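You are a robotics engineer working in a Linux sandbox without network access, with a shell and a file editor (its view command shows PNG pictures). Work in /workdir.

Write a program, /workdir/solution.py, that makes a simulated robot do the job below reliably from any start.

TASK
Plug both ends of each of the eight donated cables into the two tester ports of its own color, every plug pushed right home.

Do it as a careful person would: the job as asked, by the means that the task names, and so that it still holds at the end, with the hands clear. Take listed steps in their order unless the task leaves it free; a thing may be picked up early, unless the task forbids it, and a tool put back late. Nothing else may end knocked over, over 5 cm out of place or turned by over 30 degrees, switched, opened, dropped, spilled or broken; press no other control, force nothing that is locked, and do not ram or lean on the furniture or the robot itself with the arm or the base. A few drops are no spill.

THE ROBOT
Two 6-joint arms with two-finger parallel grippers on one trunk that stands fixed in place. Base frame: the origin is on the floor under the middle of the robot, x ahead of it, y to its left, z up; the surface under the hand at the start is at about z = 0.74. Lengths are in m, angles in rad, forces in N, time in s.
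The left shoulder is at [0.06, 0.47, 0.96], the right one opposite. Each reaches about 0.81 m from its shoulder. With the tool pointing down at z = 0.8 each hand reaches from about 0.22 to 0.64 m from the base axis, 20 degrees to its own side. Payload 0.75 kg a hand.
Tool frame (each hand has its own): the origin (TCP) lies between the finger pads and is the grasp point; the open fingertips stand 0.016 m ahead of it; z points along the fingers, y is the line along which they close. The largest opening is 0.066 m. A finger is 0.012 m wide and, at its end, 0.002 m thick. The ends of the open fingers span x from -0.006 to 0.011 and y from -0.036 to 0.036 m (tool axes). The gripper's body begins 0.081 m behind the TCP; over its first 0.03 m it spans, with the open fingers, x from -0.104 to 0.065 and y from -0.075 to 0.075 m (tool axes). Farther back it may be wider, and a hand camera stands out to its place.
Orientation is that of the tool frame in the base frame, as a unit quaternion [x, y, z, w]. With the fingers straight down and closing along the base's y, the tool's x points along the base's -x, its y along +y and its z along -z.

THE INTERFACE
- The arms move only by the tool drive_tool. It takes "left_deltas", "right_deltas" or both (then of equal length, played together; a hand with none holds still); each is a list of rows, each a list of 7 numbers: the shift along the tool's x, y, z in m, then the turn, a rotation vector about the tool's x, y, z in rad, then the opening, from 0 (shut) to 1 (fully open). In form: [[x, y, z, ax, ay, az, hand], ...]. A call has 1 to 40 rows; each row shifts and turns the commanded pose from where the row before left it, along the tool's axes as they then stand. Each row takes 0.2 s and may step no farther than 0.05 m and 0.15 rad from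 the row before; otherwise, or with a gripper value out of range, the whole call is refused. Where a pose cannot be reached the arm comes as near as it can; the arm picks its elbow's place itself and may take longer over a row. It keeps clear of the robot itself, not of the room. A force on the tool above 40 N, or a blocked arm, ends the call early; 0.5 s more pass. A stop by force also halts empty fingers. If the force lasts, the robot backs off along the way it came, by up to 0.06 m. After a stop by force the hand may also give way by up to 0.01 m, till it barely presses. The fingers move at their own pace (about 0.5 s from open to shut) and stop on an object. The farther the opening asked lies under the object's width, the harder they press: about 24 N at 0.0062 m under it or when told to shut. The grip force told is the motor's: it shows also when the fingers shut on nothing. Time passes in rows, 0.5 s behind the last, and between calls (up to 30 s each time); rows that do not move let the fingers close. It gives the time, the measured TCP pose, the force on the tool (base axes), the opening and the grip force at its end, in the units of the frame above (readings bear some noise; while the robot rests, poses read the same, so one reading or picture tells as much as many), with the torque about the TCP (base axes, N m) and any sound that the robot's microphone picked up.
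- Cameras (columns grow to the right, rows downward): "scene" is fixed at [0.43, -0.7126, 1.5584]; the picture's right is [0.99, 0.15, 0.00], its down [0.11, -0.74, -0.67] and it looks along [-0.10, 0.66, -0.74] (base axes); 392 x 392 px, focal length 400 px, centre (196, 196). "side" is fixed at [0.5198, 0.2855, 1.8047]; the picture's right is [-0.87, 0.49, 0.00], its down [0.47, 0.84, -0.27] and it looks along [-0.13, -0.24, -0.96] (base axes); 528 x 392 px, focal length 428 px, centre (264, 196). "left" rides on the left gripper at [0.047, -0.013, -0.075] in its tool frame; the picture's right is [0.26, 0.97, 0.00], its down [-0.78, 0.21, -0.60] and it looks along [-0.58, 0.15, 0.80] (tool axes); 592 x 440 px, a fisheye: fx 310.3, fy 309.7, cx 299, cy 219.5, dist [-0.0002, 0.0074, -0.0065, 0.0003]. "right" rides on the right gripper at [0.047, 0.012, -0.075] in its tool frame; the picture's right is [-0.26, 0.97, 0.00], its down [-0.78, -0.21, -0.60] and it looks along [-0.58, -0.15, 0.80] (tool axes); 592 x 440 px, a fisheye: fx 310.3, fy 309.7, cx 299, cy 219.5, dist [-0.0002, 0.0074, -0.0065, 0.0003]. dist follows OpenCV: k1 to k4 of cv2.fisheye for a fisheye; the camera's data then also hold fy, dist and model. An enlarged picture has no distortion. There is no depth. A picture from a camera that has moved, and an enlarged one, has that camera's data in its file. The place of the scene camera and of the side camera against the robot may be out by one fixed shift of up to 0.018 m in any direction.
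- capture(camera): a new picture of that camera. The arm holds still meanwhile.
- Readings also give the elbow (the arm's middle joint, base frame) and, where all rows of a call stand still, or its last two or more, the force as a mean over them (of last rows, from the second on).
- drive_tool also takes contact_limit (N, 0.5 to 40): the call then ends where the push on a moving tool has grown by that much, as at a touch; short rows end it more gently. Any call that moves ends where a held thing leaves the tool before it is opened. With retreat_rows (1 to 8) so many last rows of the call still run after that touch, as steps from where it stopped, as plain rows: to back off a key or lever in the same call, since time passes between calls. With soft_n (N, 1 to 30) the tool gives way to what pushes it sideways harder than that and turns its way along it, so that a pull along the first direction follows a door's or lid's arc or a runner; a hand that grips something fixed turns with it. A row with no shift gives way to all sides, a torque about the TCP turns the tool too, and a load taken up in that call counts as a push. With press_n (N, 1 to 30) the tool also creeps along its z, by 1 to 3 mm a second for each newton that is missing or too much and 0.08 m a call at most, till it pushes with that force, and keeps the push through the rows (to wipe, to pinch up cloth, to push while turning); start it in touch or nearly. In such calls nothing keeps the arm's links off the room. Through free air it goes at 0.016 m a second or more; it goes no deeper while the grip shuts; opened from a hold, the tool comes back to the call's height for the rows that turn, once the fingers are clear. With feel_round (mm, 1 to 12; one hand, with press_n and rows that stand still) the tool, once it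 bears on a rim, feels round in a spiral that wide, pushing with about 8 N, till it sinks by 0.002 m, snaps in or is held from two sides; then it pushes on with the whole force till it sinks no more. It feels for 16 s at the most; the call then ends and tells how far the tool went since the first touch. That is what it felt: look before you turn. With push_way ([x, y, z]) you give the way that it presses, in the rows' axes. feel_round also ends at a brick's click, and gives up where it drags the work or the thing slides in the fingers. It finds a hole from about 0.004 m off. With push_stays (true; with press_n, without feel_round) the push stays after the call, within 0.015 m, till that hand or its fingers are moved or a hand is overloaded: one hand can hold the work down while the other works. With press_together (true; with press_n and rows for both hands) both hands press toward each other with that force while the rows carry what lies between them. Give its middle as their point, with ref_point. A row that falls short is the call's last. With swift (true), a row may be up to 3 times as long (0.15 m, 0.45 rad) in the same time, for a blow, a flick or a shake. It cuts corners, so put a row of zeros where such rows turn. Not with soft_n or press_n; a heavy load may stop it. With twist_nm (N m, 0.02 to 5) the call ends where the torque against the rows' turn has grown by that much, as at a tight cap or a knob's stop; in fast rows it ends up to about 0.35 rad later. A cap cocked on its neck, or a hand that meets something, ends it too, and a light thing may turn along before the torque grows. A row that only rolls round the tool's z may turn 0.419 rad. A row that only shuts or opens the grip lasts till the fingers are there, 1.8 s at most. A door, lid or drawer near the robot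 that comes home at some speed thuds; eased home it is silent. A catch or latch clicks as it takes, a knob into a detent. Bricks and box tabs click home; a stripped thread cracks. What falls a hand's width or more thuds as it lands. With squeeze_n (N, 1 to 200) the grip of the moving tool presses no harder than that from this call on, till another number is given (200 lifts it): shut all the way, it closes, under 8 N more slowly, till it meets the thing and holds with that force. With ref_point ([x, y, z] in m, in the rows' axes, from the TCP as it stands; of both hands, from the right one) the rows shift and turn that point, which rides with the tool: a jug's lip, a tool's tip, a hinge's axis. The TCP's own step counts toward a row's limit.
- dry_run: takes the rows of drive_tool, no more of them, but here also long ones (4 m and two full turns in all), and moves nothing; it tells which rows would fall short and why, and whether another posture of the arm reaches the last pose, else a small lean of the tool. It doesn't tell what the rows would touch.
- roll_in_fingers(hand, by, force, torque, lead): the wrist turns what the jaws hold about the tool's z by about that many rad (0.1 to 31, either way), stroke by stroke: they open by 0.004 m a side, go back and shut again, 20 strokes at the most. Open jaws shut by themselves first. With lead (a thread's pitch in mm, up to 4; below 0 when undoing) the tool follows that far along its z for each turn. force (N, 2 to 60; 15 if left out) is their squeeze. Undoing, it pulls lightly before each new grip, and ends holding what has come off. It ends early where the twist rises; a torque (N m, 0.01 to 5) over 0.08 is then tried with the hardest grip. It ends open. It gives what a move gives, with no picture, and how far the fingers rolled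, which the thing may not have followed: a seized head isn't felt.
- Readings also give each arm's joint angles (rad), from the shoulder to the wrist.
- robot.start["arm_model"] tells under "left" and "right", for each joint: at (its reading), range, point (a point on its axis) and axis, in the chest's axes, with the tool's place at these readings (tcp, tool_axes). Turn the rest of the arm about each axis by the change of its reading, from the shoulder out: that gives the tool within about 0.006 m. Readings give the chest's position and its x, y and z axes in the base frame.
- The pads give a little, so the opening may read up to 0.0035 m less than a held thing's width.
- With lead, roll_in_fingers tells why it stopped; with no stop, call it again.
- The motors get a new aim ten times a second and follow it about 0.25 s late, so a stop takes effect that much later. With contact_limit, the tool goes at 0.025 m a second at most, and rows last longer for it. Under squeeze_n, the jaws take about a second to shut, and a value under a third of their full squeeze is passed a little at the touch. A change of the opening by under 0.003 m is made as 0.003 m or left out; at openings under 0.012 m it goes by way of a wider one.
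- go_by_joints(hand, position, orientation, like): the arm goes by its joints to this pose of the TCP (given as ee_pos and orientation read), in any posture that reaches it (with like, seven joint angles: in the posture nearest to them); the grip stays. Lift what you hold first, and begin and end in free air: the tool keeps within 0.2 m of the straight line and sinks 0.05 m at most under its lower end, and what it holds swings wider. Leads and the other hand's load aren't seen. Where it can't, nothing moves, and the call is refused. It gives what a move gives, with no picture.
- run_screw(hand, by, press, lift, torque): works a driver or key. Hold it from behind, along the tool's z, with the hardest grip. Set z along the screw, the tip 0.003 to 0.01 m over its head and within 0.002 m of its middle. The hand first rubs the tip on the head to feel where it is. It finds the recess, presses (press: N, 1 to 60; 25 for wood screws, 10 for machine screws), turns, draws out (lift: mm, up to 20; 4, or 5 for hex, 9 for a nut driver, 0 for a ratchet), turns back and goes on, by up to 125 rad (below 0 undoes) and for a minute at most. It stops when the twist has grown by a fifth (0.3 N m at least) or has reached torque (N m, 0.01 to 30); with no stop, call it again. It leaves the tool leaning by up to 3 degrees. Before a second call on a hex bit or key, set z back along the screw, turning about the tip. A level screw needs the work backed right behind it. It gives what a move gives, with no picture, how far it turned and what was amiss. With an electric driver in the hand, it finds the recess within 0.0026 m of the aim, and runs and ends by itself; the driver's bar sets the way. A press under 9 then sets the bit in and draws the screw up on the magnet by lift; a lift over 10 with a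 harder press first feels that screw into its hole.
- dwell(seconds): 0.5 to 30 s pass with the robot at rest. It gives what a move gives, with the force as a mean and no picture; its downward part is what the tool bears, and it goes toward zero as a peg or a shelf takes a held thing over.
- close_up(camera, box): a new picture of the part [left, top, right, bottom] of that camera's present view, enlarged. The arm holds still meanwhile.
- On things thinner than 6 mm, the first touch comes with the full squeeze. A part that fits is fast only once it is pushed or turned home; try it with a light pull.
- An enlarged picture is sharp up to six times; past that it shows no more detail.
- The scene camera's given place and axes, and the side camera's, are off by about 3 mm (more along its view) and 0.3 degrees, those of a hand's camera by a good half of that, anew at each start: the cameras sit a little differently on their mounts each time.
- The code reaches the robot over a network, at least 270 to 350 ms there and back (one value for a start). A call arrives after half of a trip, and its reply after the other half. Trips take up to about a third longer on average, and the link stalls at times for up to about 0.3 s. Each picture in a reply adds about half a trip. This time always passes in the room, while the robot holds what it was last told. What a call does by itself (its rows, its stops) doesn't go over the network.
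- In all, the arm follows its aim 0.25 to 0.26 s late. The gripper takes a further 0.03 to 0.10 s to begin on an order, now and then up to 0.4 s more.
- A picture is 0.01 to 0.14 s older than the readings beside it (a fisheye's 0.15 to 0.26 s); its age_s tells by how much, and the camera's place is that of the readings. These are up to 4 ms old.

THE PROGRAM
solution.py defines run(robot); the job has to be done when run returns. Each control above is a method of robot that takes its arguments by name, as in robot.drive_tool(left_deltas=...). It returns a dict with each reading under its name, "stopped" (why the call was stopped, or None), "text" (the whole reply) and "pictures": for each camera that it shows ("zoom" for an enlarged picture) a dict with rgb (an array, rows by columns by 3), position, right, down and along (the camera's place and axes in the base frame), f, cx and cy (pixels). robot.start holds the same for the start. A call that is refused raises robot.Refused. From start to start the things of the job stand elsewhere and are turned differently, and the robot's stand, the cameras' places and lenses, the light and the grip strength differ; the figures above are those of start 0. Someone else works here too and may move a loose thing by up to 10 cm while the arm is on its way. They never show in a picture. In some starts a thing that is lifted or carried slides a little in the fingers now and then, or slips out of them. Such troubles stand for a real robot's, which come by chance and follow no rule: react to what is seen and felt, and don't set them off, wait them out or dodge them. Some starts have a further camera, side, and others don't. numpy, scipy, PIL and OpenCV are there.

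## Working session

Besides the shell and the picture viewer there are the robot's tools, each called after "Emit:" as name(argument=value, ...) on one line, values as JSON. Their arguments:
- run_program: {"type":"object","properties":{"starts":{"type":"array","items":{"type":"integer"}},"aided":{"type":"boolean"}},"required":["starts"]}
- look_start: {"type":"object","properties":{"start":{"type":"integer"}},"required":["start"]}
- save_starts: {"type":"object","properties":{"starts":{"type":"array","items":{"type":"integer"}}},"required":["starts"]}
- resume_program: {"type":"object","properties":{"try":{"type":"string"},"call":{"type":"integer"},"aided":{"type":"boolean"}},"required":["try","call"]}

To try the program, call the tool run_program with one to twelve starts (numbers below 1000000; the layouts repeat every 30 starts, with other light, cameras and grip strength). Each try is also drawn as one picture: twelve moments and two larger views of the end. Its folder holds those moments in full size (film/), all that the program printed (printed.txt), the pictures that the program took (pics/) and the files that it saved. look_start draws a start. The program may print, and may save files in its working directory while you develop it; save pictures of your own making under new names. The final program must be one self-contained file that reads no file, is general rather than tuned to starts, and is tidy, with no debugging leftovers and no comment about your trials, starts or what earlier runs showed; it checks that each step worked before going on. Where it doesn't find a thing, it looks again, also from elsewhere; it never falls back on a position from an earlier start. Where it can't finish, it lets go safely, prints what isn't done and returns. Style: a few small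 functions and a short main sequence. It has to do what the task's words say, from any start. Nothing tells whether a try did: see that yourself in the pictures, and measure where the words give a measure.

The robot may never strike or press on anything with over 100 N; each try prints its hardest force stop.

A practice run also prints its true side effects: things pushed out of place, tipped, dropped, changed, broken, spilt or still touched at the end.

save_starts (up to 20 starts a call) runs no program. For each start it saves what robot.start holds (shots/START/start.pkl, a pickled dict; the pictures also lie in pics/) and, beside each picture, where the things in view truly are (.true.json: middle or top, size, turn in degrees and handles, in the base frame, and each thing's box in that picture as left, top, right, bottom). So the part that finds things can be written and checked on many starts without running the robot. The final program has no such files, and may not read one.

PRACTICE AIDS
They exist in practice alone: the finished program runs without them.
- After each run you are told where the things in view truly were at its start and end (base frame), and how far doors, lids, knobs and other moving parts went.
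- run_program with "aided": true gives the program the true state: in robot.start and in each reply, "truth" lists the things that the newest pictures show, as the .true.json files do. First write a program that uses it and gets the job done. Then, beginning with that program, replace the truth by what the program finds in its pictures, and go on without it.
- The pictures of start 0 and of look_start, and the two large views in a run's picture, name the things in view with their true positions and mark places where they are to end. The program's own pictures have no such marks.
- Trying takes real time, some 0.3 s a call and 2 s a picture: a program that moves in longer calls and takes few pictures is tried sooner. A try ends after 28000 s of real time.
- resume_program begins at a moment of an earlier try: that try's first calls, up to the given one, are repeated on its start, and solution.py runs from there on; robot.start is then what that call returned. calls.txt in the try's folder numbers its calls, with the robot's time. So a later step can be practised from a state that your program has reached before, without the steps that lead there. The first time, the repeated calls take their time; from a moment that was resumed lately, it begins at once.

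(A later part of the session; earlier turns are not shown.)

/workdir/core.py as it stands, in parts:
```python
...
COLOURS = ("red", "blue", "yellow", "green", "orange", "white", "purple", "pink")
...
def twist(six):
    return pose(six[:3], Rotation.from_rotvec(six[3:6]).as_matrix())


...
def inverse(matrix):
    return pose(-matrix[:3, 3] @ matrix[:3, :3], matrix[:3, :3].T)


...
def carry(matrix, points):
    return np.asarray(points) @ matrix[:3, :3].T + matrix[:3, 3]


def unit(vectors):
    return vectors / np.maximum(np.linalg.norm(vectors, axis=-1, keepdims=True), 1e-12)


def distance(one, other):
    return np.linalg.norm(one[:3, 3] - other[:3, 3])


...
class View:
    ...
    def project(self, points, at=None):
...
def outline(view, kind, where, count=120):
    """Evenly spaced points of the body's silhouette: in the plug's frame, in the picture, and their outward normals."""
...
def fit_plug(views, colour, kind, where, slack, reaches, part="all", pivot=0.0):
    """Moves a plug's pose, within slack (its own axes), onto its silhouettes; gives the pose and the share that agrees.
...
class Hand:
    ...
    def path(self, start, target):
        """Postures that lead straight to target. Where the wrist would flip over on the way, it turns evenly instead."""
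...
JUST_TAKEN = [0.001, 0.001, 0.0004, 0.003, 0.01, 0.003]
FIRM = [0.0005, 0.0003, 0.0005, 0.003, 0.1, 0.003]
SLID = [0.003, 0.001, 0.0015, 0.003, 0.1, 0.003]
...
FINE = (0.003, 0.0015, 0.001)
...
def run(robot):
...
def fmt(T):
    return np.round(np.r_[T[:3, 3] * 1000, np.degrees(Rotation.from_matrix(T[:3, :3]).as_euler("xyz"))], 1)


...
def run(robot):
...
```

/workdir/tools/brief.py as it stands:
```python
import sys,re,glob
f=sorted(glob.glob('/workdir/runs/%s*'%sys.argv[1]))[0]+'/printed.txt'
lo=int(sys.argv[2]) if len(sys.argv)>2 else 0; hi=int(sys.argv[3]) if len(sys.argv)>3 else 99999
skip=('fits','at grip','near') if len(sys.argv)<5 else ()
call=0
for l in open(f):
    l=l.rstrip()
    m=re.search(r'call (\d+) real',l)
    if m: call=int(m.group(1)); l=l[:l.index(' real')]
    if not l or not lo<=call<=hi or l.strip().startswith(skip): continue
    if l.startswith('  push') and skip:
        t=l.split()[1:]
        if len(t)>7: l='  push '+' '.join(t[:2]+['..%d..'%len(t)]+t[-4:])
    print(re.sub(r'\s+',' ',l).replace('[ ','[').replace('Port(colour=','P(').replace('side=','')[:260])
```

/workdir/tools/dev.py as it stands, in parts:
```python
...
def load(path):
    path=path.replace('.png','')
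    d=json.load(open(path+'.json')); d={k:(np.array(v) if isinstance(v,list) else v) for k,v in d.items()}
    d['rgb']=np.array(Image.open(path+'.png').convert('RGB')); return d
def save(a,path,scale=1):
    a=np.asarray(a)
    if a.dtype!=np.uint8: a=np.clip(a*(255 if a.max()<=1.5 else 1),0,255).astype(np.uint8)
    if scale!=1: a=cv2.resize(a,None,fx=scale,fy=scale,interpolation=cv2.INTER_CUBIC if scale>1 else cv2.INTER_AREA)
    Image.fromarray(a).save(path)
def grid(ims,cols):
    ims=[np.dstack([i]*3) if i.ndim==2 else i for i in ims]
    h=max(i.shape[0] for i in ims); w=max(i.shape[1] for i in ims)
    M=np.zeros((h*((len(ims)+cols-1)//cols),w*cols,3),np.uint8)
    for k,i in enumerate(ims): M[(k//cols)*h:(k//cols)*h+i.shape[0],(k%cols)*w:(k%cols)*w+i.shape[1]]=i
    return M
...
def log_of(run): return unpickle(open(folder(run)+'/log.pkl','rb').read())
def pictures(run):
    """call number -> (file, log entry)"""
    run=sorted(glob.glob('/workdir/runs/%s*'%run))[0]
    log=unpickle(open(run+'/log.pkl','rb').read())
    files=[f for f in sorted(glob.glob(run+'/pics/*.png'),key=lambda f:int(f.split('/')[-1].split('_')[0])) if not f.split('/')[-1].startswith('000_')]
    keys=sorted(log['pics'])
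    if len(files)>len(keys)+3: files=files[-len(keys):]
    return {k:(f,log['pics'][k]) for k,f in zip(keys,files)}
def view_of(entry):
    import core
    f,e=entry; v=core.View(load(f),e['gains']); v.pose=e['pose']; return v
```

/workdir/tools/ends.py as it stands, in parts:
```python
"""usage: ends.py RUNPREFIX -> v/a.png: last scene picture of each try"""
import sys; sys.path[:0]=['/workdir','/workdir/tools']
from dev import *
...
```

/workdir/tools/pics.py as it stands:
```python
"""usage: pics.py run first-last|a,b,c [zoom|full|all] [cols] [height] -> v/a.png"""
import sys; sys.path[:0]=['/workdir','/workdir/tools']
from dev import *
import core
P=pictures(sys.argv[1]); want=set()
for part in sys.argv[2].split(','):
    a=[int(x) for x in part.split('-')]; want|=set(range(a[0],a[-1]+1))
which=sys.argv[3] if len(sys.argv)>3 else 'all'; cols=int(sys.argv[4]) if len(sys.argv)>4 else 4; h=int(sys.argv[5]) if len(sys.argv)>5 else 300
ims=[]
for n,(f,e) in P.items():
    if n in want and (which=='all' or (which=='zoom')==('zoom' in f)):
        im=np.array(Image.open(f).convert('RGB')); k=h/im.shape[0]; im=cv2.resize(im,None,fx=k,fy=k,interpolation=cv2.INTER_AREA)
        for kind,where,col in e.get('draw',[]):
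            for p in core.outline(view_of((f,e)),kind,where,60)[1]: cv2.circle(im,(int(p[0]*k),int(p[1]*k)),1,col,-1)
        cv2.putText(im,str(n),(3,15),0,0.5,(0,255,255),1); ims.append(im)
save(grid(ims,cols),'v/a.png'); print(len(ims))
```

View /workdir/v/a.png

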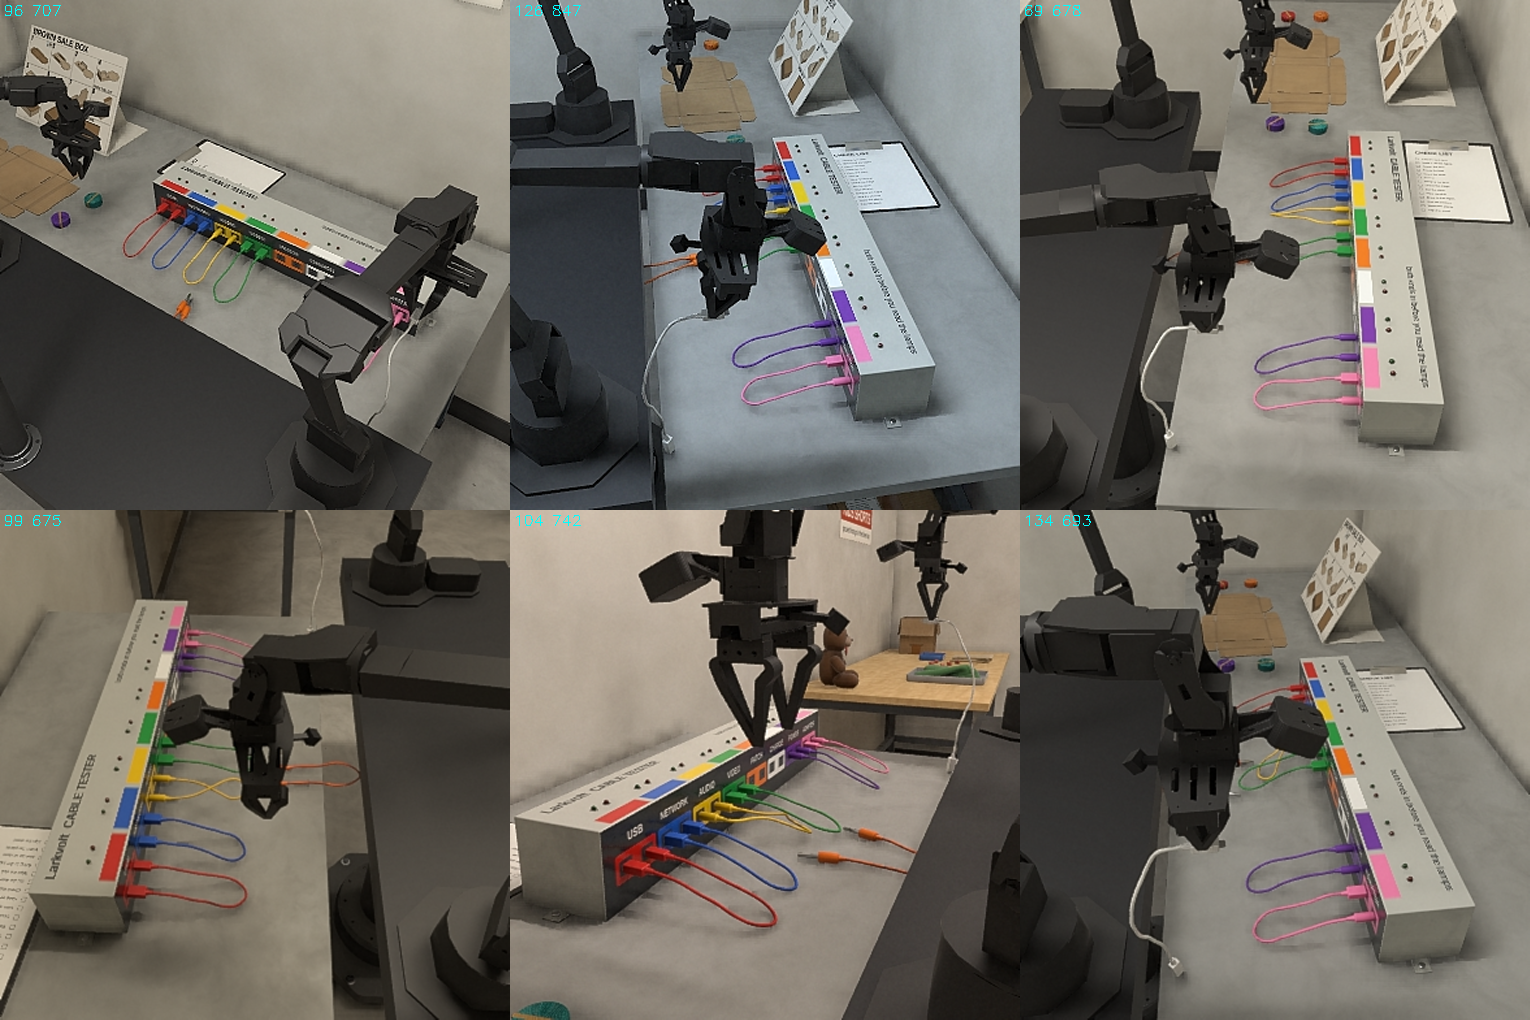

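View /workdir/runs/033_start96/film.png

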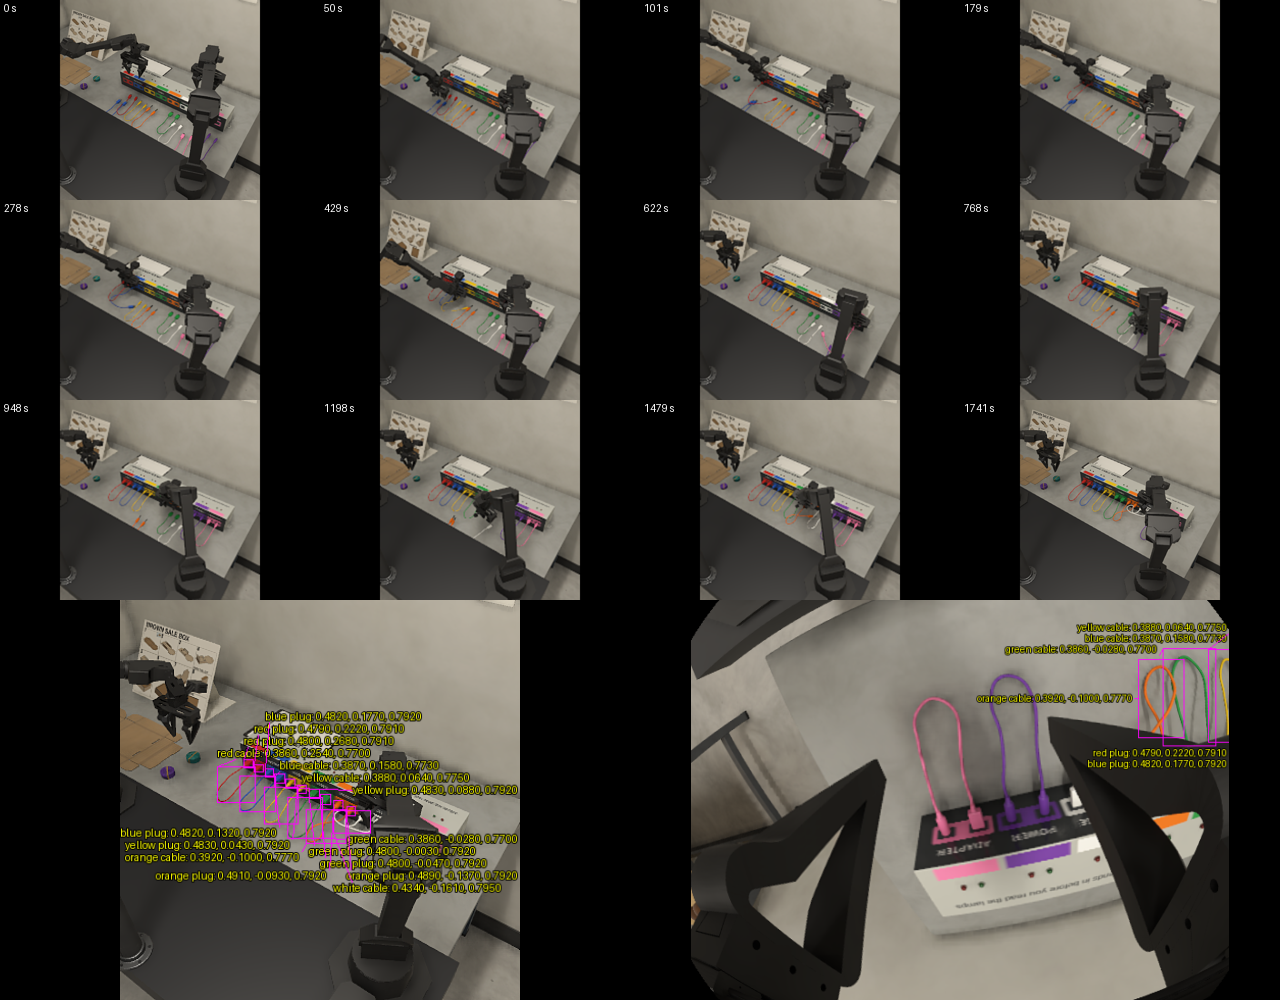

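```bash
cd /workdir && python3 tools/brief.py 033_start69 710 911 x | cut -c1-260 | head -70; grep -h -A1 "missed by 1[0-9][0-9]" runs/033_start96/printed.txt runs/033_start126/printed.txt | cut -c1-400; grep -h "SETBACK stopped" runs/033*/printed.txt | cut -c1-400
```

```text
white t=1154 call 710
 survey 2 ora(-212 40 15) whi(-141 -115 0) whi(-248 -172 -105)
 fits [0.89 0.88 0.67 0.21 0.46]
 inspect USB-C [-144.7 -114.4 5.1 0. 0. 4.3] share 0.89
 insert P(5, 1) right effort 31 tilt 45 roll 0
 at grip [0.4 0.3 -0.1 0.2 0. 0.1] None
 width 12.8 of 14.0 along -2.0 gaps [12. 12.]
 measure [-0.7 0.1 -0.4 -0. 16.7 0. ] share 0.48
 measure [0.1 0.6 0.4 0. 2. -0. ] share 0.37
 near [-2. 0.6 -0.5]
 near [-1.5 0.2 0.3]
 push -0.3,0.4,-0.9@0/9 0.8,0.3,-0.1@0/12 1.0,1.4,-0.5@0/14 0.6,2.3,-0.8@2/13 0.7,2.5,-0.7@5/10 0.6,2.5,-0.9@7/12 0.6,2.5,-0.9@8/12 0.7,2.5,-0.9@8/11w 0.7,2.5,-0.6@8/11w 0.8,2.8,-0.9@8/10w 0.9,1.4,-0.2@8/11w 0.8,1.5,-0.1@8/11w 1.0,1.5,-1.3@8/13w 0.9,1.2,-2.2@8
 measure [-0.6 -0.7 -0.2 -0. -3.2 0. ] share 0.37
 near [-1.9 -0.5 -0.8]
 near [-1.9 0.1 0.4]
 push -0.3,0.8,-0.7@0/10 0.8,1.7,-1.9@0/10 0.8,2.7,-1.9@0/10 0.8,2.8,-1.9@2/13 0.8,2.9,-1.9@5/10 0.8,2.9,-1.9@7/16 0.9,3.0,-1.9@8/14 0.8,3.3,-1.9@8/11w 0.8,4.0,-1.7@8/10w 0.8,4.4,-1.5@8/9w 0.9,3.3,-0.9@8/10w 0.7,2.1,-1.0@8/11w 1.0,1.9,-3.9@8/9w 0.9,1.7,-4.5@8/
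 measure [-0.4 -0.2 0.4 -0. -2.7 0. ] share 0.37
 near [-2.3 -0.2 -0.6]
 push -0.3,-1.6,-2.1@0/7 0.8,-0.7,-0.2@0/13 0.8,-0.3,-0.5@0/16 0.7,0.1,-0.5@2/11 0.8,0.6,-0.5@5/14 0.8,0.6,-0.5@7/13 0.8,0.6,-0.4@8/15 0.9,0.8,-0.6@8/14w 0.9,1.2,-0.3@8/15w 0.9,3.5,-0.4@8/12w 1.2,1.3,0.5@8/12w 1.1,0.8,0.2@8/16w 1.3,1.5,-0.7@8/11w 1.1,1.2,-2.2@
 measure [-0.3 -0. 0.3 0. -0.6 0. ] share 0.35
 near [-1.7 -0. -0.8]
 near [-1.2 -0.5 0.7]
 near [-1.4 0.1 0.3]
 push 0.4,0.6,0.3@0/11 0.8,1.0,0.0@0/14 0.8,1.6,-0.3@1/15 0.8,1.7,-0.4@3/13 0.9,2.1,-0.4@6/16 0.9,2.2,-0.4@8/15 0.8,3.6,-0.5@8/15w 0.8,3.4,-0.2@8/11w 0.8,4.2,-0.3@8/11w 1.2,2.1,0.5@8/11w 1.2,1.8,0.3@8/16w 1.3,0.6,-2.6@8/13w 1.2,1.2,-2.9@8/11w 1.3,1.4,-2.5@8/9w
 measure [-0.6 -0.1 0.2 0. -1.4 0. ] share 0.27
 near [-2.3 -0.7 -0.1]
 push 0.3,0.9,-0.5@0/8 0.7,1.3,-0.8@0/13 0.8,1.8,-1.5@1/9 0.8,2.3,-1.7@3/10 0.8,2.4,-1.9@6/14 0.8,2.4,-1.9@8/14 0.6,3.7,-1.8@8/10w 0.7,3.2,-1.6@8/10w 0.8,4.2,-1.5@8/9w no
 SETBACK the plug won't go in
 missed by 8 871
white t=1457 call 871
 port 1 [-1.9 -0.1 -0. -0. -0. 0.3] share 0.00
 port -1 [-1.8 0. -0. 0. -0.1 -0.1] share 0.00
 survey 2 ora(-212 40 15) whi(-137 -124 -7) whi(-133 -158 -67)
 fits [0.94 0.88 0.67 0.69 0.67]
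 inspect USB-C [-135.1 -155.4 5.1 -0. 0. -73.7] share 0.94
 insert P(5, -1) right effort 30 tilt 35 roll 0
 at grip [-1.4 0. -1.2 0. 0.2 0. ] None
 width 12.8 of 14.0 along -2.0 gaps [12. 12.]
 measure [9.7 0.1 -1.9 -0. 17.6 -0. ] share 0.33
 measure [0.1 -0.2 -0.1 -0. 2.4 0. ] share 0.34
 near [-1.5 -0.9 -0.7]
 near [-1.8 0.2 -0.5]
 push 1.2,1.5,-0.1@0/2 2.8,0.6,-0.1@0/9 4.9,-0.3,-0.3@0/9 7.2,0.3,0.2@0/10 8.8,1.3,-1.5@0/9 no
white t=1518 call 911
 missed by 14 912
 port 1 [-1.9 -0.1 -0. -0. -0.1 0.3] share 0.00
 port -1 [-1.9 -0.2 0. 0. 0.2 0.7] share 0.00
 survey 2 ora(-212 39 15) whi(-20 -164 -7) whi(-41 -132 59)
 spread
 fits [0.86 0.88 0.81 0.08 0.42]
 inspect USB-C [-42.3 -134.7 5.5 0.5 4.5 61.6] share 0.88
 to [-125. -80. 0.] right tilt 29 skew 45
 at grip [1.2 1.5 -0.1 -0.1 0.1 -0.3] None
 width 12.8 of 14.0 along -2.0 gaps [12. 12.]
   missed by 139 792 
  SETBACK the arm fell short 
--
   missed by 116 918 
  SETBACK the arm fell short 
  SETBACK stopped in row 12 (right hand): the force on the tool passed its limit at 40 N (the readings are from after the stop); the commanded pose is now the measured one 
  SETBACK stopped in row 12 (right hand): the force on the tool passed its limit at 40 N (the readings are from after the stop); the commanded pose is now the measured one 
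  SETBACK stopped in row 26 (right hand): the force on the tool passed its limit at 40 N (the readings are from after the stop); the commanded pose is now the measured one 
```

```bash
cd /workdir && python3 tools/pics.py 033_start69 712-770,876-915 all 5 300
```

```text
21
```

View /workdir/v/a.png

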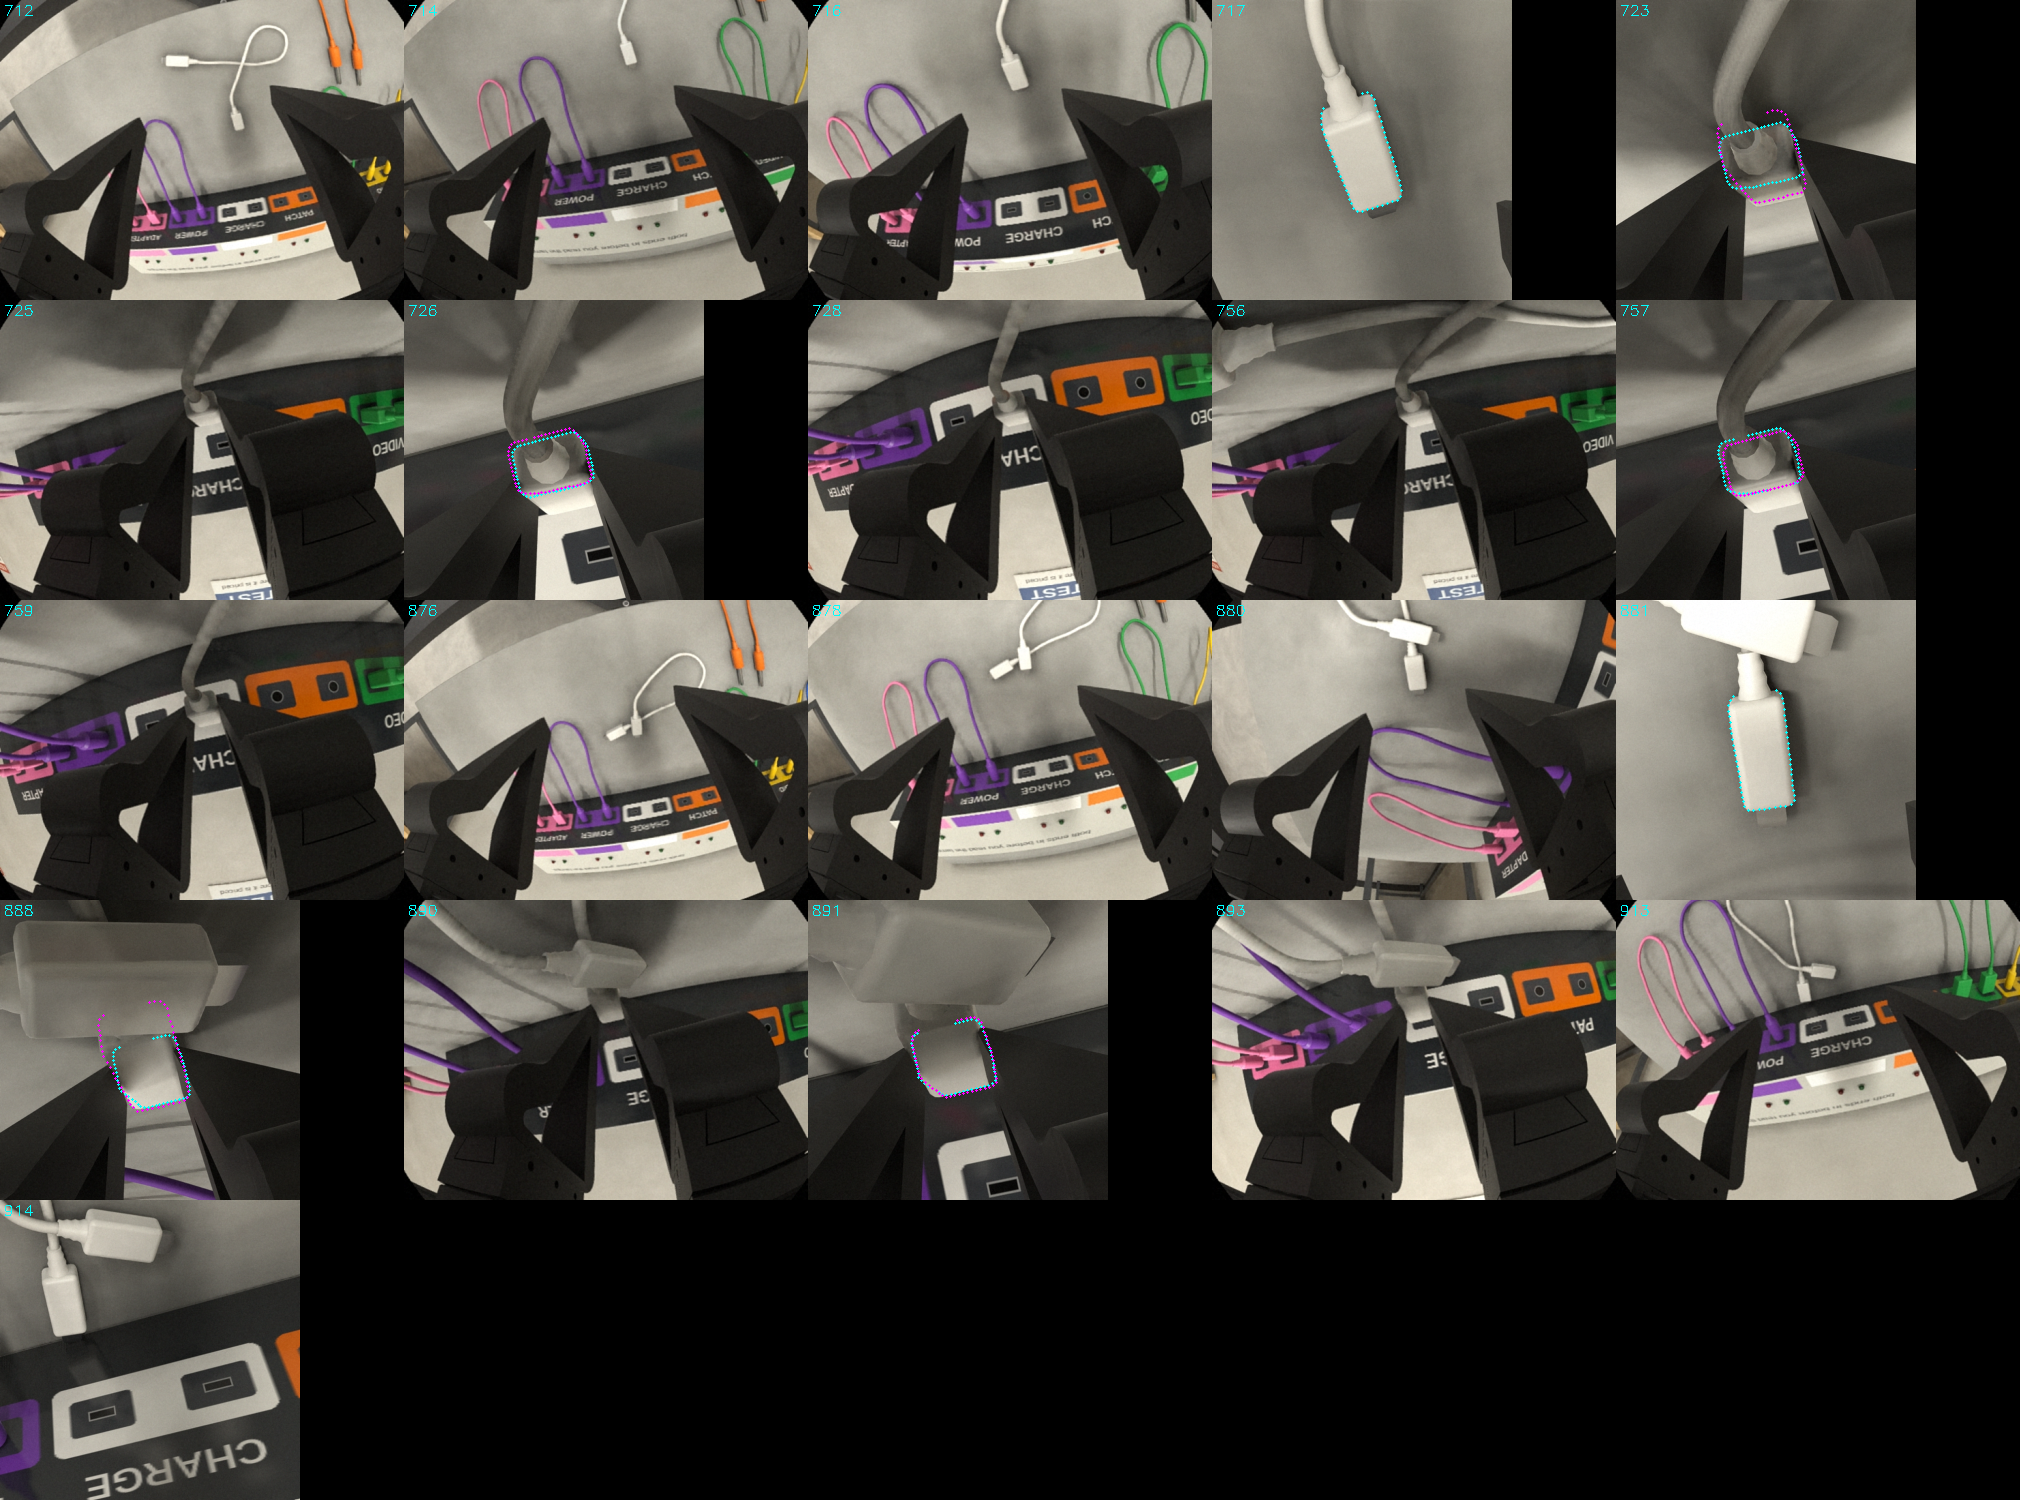

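```bash
cd /workdir && cat > /tmp/t24.py <<'EOF'
import sys; sys.path[:0]=['/workdir','/workdir/tools']
from dev import *
from core import *
import core
from multiprocessing import Pool
np.set_printoptions(precision=1,suppress=True,linewidth=200)
def eligible(zoom,kind,where):
    points,pixels,normals=outline(zoom,kind,where)
    across=unit(zoom.project(carry(where,points+(0,1e-4,0)))-pixels)
    return ((points[:,0]<-0.009)|(abs(np.sum(across*normals,axis=1))<0.5)).sum()/120
def work(run):
    name=run.split('/')[-1]; P=pictures(name); L=log_of(name); D=L['drives']; out=[]
    for k,(f,e) in P.items():
        if len(e.get('draw',[]))!=2: continue
        d=[x for x in D if x['call']<k and x['side']==e['side']][-1]
        nxt=[x for x in D if x['call']>k and x['side']==e['side']]
        plug=d['plug'] or (nxt[0]['plug'] if nxt else None)
        if plug is None: continue
        (kind,where,_),(_,expected,_)=e['draw']
        just=d['plug'] is None
        zoom=view_of((f,e))
        fit=lambda s,sl: fit_plug([zoom],plug.colour,kind,s,sl,FINE,'ends')
        w,s=fit(expected,JUST_TAKEN if just else FIRM)
        if s<0.25 or distance(w,expected)>0.002:
            c=[(w,s)]+[fit(expected@twist([x,0,0,0,p,0]),SLID) for x in (0,-0.004,0.004,-0.008,0.008) for p in (0,-0.25,0.25)]
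            out.append((name,k,f,e,plug.colour,kind,just,expected,[(w,s,eligible(zoom,kind,w)) for w,s in c]))
        else: out.append(None)
    return out
if __name__=='__main__':
    with Pool(8) as p: R=sum(p.map(work,sorted(glob.glob('/workdir/runs/03[0-3]*'))),[])
    print(len(R)); R=[r for r in R if r]; print(len(R)); pickle.dump(R,open('/tmp/meas.pkl','wb'))
EOF
nproc; OMP_NUM_THREADS=1 python3 /tmp/t24.py && cat > /tmp/t25.py <<'EOF'
import sys; sys.path[:0]=['/workdir','/workdir/tools']
from dev import *
from core import *
np.set_printoptions(precision=1,suppress=True,linewidth=200)
R=pickle.load(open('/tmp/meas.pkl','rb')); ims=[]
for name,k,f,e,c,kind,just,exp,C in R:
    old=max(range(len(C)),key=lambda i:C[i][1]+0.02*(i==0))
    new=max(range(len(C)),key=lambda i:C[i][1]+0.02*(i==0)-0.6*C[i][2])
    a,b=(fmt(inverse(exp)@C[i][0])[[0,2,4]] for i in (old,new))
    flag=abs(a-b)[2]>4 or abs(a-b)[0]>1.5
    big=abs(a[2])>6 or abs(a[0])>3
    if flag or big:
        print(len(ims),name,k,COLOURS[c],'just' if just else 'firm',a,'%.2f/%.2f'%C[old][1:],b,'%.2f/%.2f'%C[new][1:],'DIFF' if flag else '')
        im=np.array(Image.open(f).convert('RGB')); s=260/im.shape[0]; im=cv2.resize(im,None,fx=s,fy=s,interpolation=cv2.INTER_AREA); im=(np.clip(im/np.percentile(im,97),0,1)**0.8*255).astype(np.uint8)
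        for w,col in ((exp,(255,0,255)),(C[old][0],(0,255,255)),(C[new][0],(255,255,0)))[:2+flag]:
            for p in outline(view_of((f,e)),kind,w,40)[1]: cv2.circle(im,(int(p[0]*s),int(p[1]*s)),1,col,-1)
        cv2.putText(im,str(len(ims)),(3,15),0,0.5,(0,255,0),1); ims.append(im)
save(grid(ims,7),'v/a.png')
EOF
python3 /tmp/t25.py
```

```text
2
1573
84
0 030_start36 755 white just [ 1.7 -0.4 16. ] 0.38/0.39 [ 1.7 -0.4 16. ] 0.38/0.39 
1 030_start39 1072 white firm [17.5  0.1  0.4] 0.47/0.77 [17.5  0.1  0.4] 0.47/0.77 
2 030_start52 459 green just [3.6 0.4 0. ] 0.39/0.57 [ 4.6 -0.  -0.4] 0.41/0.56 
3 030_start52 739 white just [-4.8  7.  -0.7] 0.30/0.35 [-4.8  7.  -0.7] 0.30/0.35 
4 030_start52 777 white just [-3.3  6.3  1.4] 0.35/0.38 [-3.3  6.3  1.4] 0.35/0.38 
5 030_start54 769 white just [-4.5  6.5 -0.4] 0.36/0.34 [-4.5  6.5 -0.4] 0.36/0.34 
6 030_start56 272 yellow just [-0.7 -1.1 12.4] 0.23/0.42 [ 0.7  0.6 -0.3] 0.17/0.31 DIFF
7 030_start57 1303 white just [ 3.1 -0.   0.5] 0.33/0.37 [ 3.1 -0.   0.5] 0.33/0.37 
8 031_start66 863 white just [-9.1  6.6 16.6] 0.27/0.43 [-9.1  6.6 16.6] 0.27/0.43 
9 031_start66 866 white firm [  7.9  -1.9 -25.3] 0.24/0.36 [  7.9  -1.9 -25.3] 0.24/0.36 
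10 031_start74 745 white just [-5.3  5.6 -9.7] 0.33/0.33 [-5.3  5.6 -9.7] 0.33/0.33 
11 031_start74 769 white just [-6.6  5.  -8.5] 0.33/0.33 [-6.6  5.  -8.5] 0.33/0.33 
12 031_start74 1006 white just [ 7.1 -3.1 -0.2] 0.25/0.38 [ 7.1 -3.1 -0.2] 0.25/0.38 
13 031_start86 504 white just [-8.5  5.   2.4] 0.28/0.46 [  5.    1.1 -22. ] 0.26/0.36 DIFF
14 031_start86 507 white firm [-2.7  6.3 17.2] 0.30/0.39 [-2.7  6.3 17.2] 0.30/0.39 
15 031_start86 527 white just [13.5 -0.2 -4.9] 0.32/0.42 [13.5 -0.2 -4.9] 0.32/0.42 
16 033_start116 278 yellow just [-1.6 -0.2 12.4] 0.24/0.51 [-0.5  1.5  0.3] 0.23/0.35 DIFF
17 033_start116 281 yellow firm [-0.   0.  -1.2] 0.23/0.48 [ -0.3   2.1 -12.4] 0.24/0.35 DIFF
18 033_start116 315 yellow firm [-0.5 -0.1 -2.8] 0.17/0.42 [ -0.8   2.8 -23.6] 0.17/0.29 DIFF
19 033_start126 291 yellow just [-1.3 -0.8 13.5] 0.26/0.48 [ 0.8  0.7 -0.3] 0.21/0.33 DIFF
20 033_start126 294 yellow firm [ 0.2  0.1 -0.2] 0.24/0.47 [  9.2   0.8 -17.9] 0.18/0.31 DIFF
21 033_start126 320 yellow firm [-0.1 -0.  -1.1] 0.21/0.47 [ -0.7   2.9 -17.8] 0.18/0.32 DIFF
22 033_start126 345 yellow firm [-0.3 -0.  -0. ] 0.19/0.47 [  9.3   1.5 -27.2] 0.17/0.26 DIFF
23 033_start126 789 green just [ 4.   1.2 -1. ] 0.45/0.55 [ 4.   1.2 -1. ] 0.45/0.55 
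24 033_start146 276 yellow just [-1.1 -0.3 11.9] 0.21/0.42 [ -2.9  -1.1 -24.5] 0.14/0.25 DIFF
25 033_start69 723 white just [-0.7 -0.4 16.7] 0.48/0.78 [0.9 1.5 3.9] 0.47/0.49 DIFF
26 033_start69 888 white just [ 9.7 -1.9 17.6] 0.33/0.53 [ 9.7 -1.9 17.6] 0.33/0.53 
27 033_start93 401 pink just [ 3.1  0.4 -0.1] 0.40/0.41 [ 3.1  0.4 -0.1] 0.40/0.41 
```

View /workdir/v/a.png

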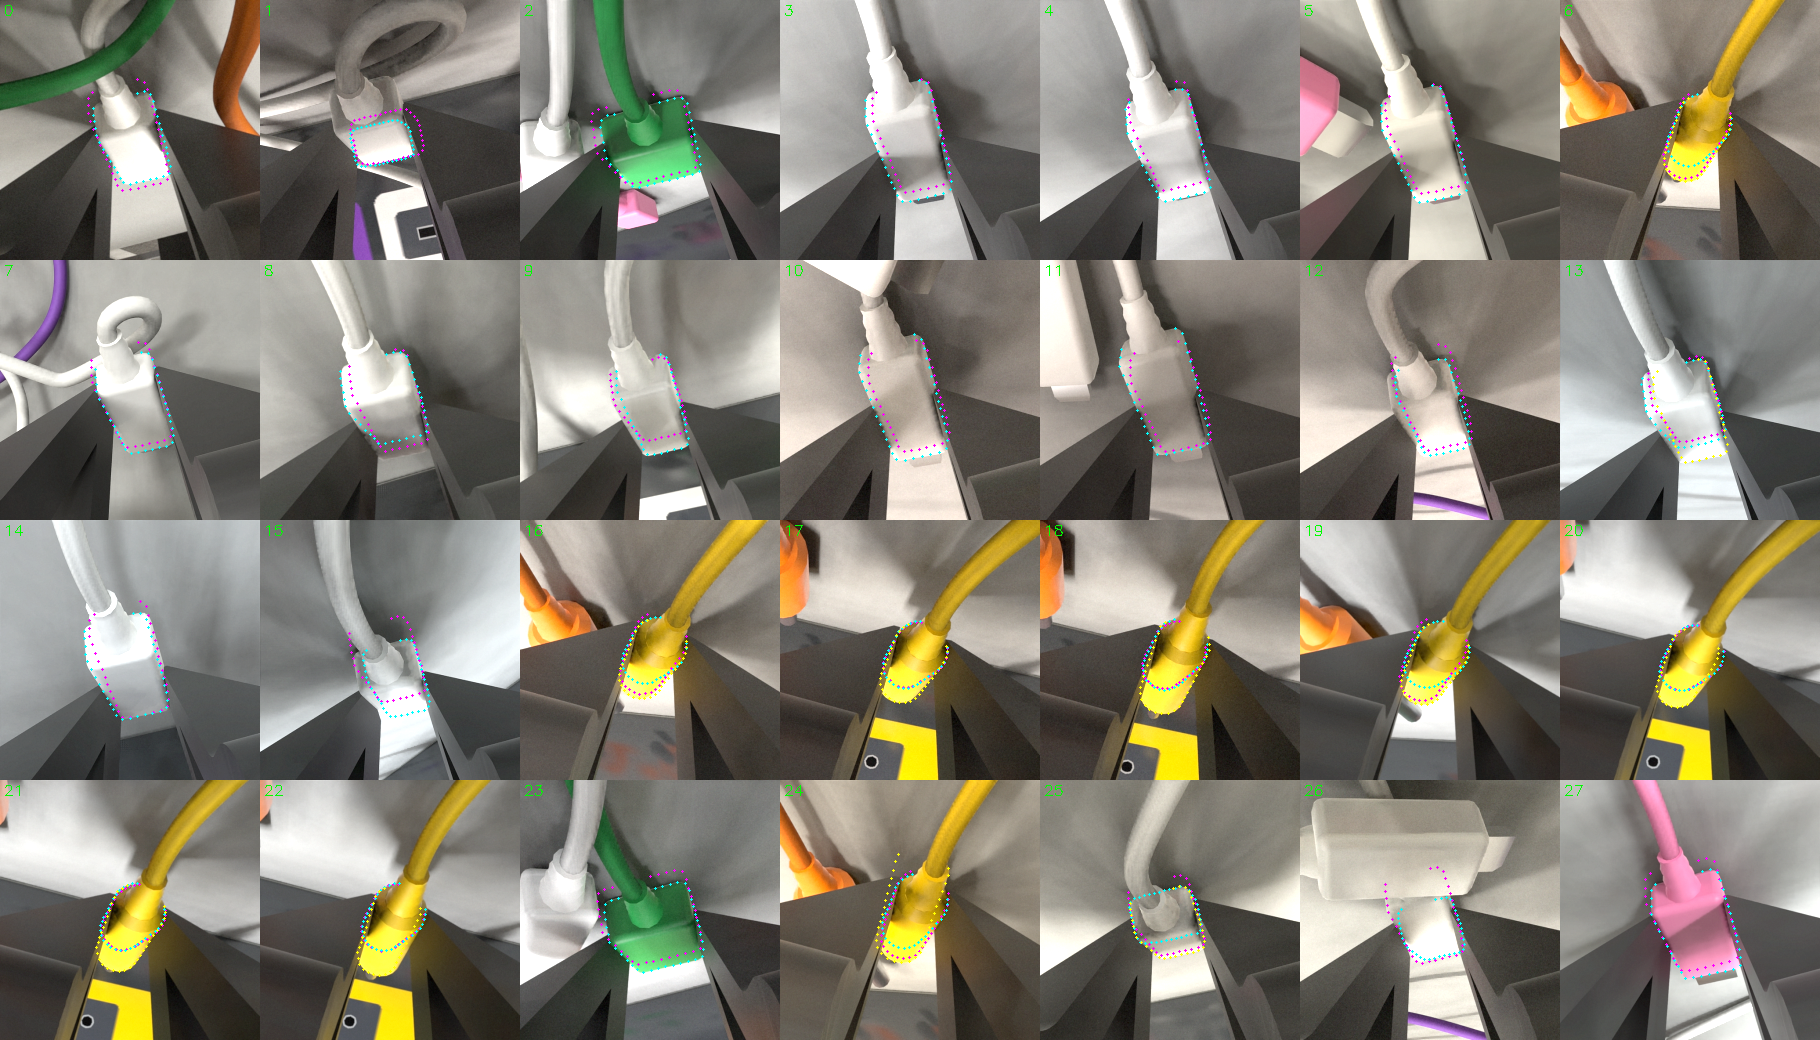

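```bash
cd /workdir && cat > /tmp/t26.py <<'EOF'
import sys; sys.path[:0]=['/workdir','/workdir/tools']
from dev import *
from core import *
np.set_printoptions(precision=1,suppress=True,linewidth=200)
R=pickle.load(open('/tmp/meas.pkl','rb')); ims=[]
want=[('030_start52',739),('030_start54',769),('031_start66',863),('031_start74',745),('031_start86',504),('031_start86',527),('033_start116',278),('033_start126',291)]
for name,k,f,e,c,kind,just,exp,C in R:
    if (name,k) in want:
        print(name,k,fmt(inverse(exp)@C[0][0]),C[0][1:], fmt(exp), fmt(e['tool']))
        im=np.array(Image.open(f).convert('RGB')); s=480/im.shape[0]; im=cv2.resize(im,None,fx=s,fy=s,interpolation=cv2.INTER_CUBIC); im=(np.clip(im/np.percentile(im,99.5),0,1)*255).astype(np.uint8)
        for w,col in ((exp,(255,0,255)),(C[0][0],(0,255,255))):
            for p in outline(view_of((f,e)),kind,w,40)[1]: cv2.circle(im,(int(p[0]*s),int(p[1]*s)),1,col,-1)
        cv2.putText(im,name+' %d'%k,(3,15),0,0.5,(0,255,0),1); ims.append(im)
save(grid(ims,4),'v/a.png')
EOF
python3 /tmp/t26.py; python3 tools/brief.py 030_start52 725 800 x | cut -c1-200
```

```text
030_start52 739 [-0.2 -1.5  0.2  0.   0.   0. ] (np.float64(0.11666666666666667), np.float64(0.35)) [ -62.9 -130.7   -2.8   -3.1   -0.6  -36.5] [ -65.3 -127.4   20.2 -176.7   20.4  144.6]
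030_start54 769 [ 0.  -1.1  0.3  0.   0.1  0. ] (np.float64(0.15), np.float64(0.35)) [ -75.2 -214.2   -2.3   -1.1   -1.5  -48.5] [ -78.3 -210.1   20.4 -178.8   21.5  131.9]
031_start66 863 [ 0.2 -2.1  0.3  0.   0.1  0. ] (np.float64(0.15), np.float64(0.375)) [-27.4 -47.2  -1.7  -2.8   8.2 -10.1] [ -29.8  -45.6   21.3 -177.1   21.8  171.4]
031_start74 745 [ 2.8 -1.7  0.5  0.  -0.2 -0. ] (np.float64(0.21666666666666667), np.float64(0.35833333333333334)) [-104.9 -123.2   -0.4   -4.7    4.1  -70. ] [-104.3 -119.6   22.  -175.2   16.   111.6]
031_start86 504 [ 0.3 -1.6  0.4  0.   0.   0. ] (np.float64(0.175), np.float64(0.44166666666666665)) [-110.7 -230.9   -3.2   -2.7    8.7  -59.7] [-112.3 -226.    19.6 -176.6   36.7  122.7]
031_start86 527 [ 0.5 -0.1  0.2  0.   0.1 -0. ] (np.float64(0.058333333333333334), np.float64(0.43333333333333335)) [-112.9 -198.7    0.8   16.6   -4.   -40.9] [-125.6 -196.3   21.7  155.5   46.6  122. ]
033_start116 278 [ 0.9  0.2  0.9 -0.  -0.2 -0.1] (np.float64(0.19166666666666668), np.float64(0.3416666666666667)) [-68.2  94.9   6.1  -0.1  -0.  -25.3] [ -80.4  100.7   20.2 -179.9   40.1  154.8]
033_start126 291 [ 0.8  0.8  0.7  0.  -0.3 -0.1] (np.float64(0.20833333333333334), np.float64(0.3333333333333333)) [-90.4  92.5   6.1  -0.1   0.  -37.2] [ -99.    99.1   19.8 -179.9   39.9  142.8]
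white t=1218 call 725
 survey 2 whi(-66 -127 -37) whi(-148 -158 -45) pur(-49 -269 -29) pur(-88 -300 -29) pin(-208 -91 7) pin(-210 -172 -7)
 fits [0.59 0.76 0.73 0.59 0.61]
 fits [0.59 0.72 0.76 0.61 0.62]
 inspect USB-C [-63.1 -130.9 -2.8 -3.2 -0.6 -36.4] share 0.76
 insert P(5, 1) right effort 34 tilt 20 roll 0
 at grip [-0.1 0.3 0.3 0. 0.2 0.2] None
 width 12.9 of 14.0 along -2.0 gaps [12. 12.]
 measure [1.9 -2.3 0.2 0. -9. -0. ] share 0.24
 measure [-2.9 2. 3. 0. 10.3 0. ] share 0.17
 SETBACK the plug doesn't show in the fingers
white t=1255 call 746
 port 1 [0. 0. 0. 0. 0. 0.] share 0.00
 port -1 [0. 0. 0. 0. 0. 0.] share 0.00
 survey 2 whi(-156 -126 -45) whi(-122 -118 -52) pur(-49 -269 -29) pur(-88 -300 -29) pin(-208 -91 7) pin(-211 -172 -7)
 spread
 fits [0.67 0.58 0.58 0.55 0.46]
 fits [0.68 0.66 0.64 0.57 0.47]
 inspect USB-C [-156.9 -125.1 5.1 0. 0. -45. ] share 0.68
 to [-155. -190. 0.] right tilt 7 skew 0
 at grip [0.1 -1. 0.2 0.3 0.2 0.4] None
 width 12.8 of 14.0 along -2.0 gaps [12. 12.]
white t=1291 call 764
 survey 2 whi(-160 -156 -45) whi(-73 -129 -29) pur(-49 -269 -29) pur(-90 -299 -29) pin(-209 -91 7) pin(-212 -171 -7)
 fits [0.7 0.72 0.73 0.59 0.61]
 fits [0.7 0.73 0.73 0.59 0.63]
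 inspect USB-C [-72. -130.9 -1.5 -1.5 -2.9 -30.1] share 0.73
 insert P(5, 1) right effort 26 tilt 25 roll 0
 at grip [-0.2 0.7 0.2 0. 0.4 0.2] None
 width 12.8 of 14.0 along -2.0 gaps [12. 12.]
 measure [3.1 -1.6 1.2 -0. -1.1 -0. ] share 0.30
 measure [-6.6 1.6 3.9 0. 13.6 -0. ] share 0.26
 near [-1.8 0.8 0. ]
 near [-1.9 0.2 -0.7]
 near [-1.9 0.1 -0.2]
 push 0.2,0.1,0.3@0/8 0.9,0.9,-1.1@0/9 0.9,1.0,-1.2@1/12 0.9,1.1,-1.3@3/11 1.0,1.1,-1.4@5/16 1.0,1.3,-1.4@7/12 1.0,1.3,-1.5@8/12 1.2,2.1,-1.2@8/14w 1.3,2.2,-1.1@8/12w 1.4,4.5,-0.5@8/11w no
 measure [-0.3 0.2 0.6 -0. -17.3 -0. ] share 0.33
 near [-1.5 0.2 -0.2]
 push -0.5,1.6,-0.8@0/10 -0.1,1.8,-0.8@0/12 0.3,1.8,-0.8@2/12 0.7,1.8,-0.9@3/11 0.9,1.7,-1.2@5/12 0.9,1.8,-1.2@7/13 1.0,1.7,-1.3@8/16 1.1,1.8,-1.4@8/16w 1.1,1.6,-1.5@8/13w 1.3,1.6,-1.5@8/17w 2.8,0.8,-
```

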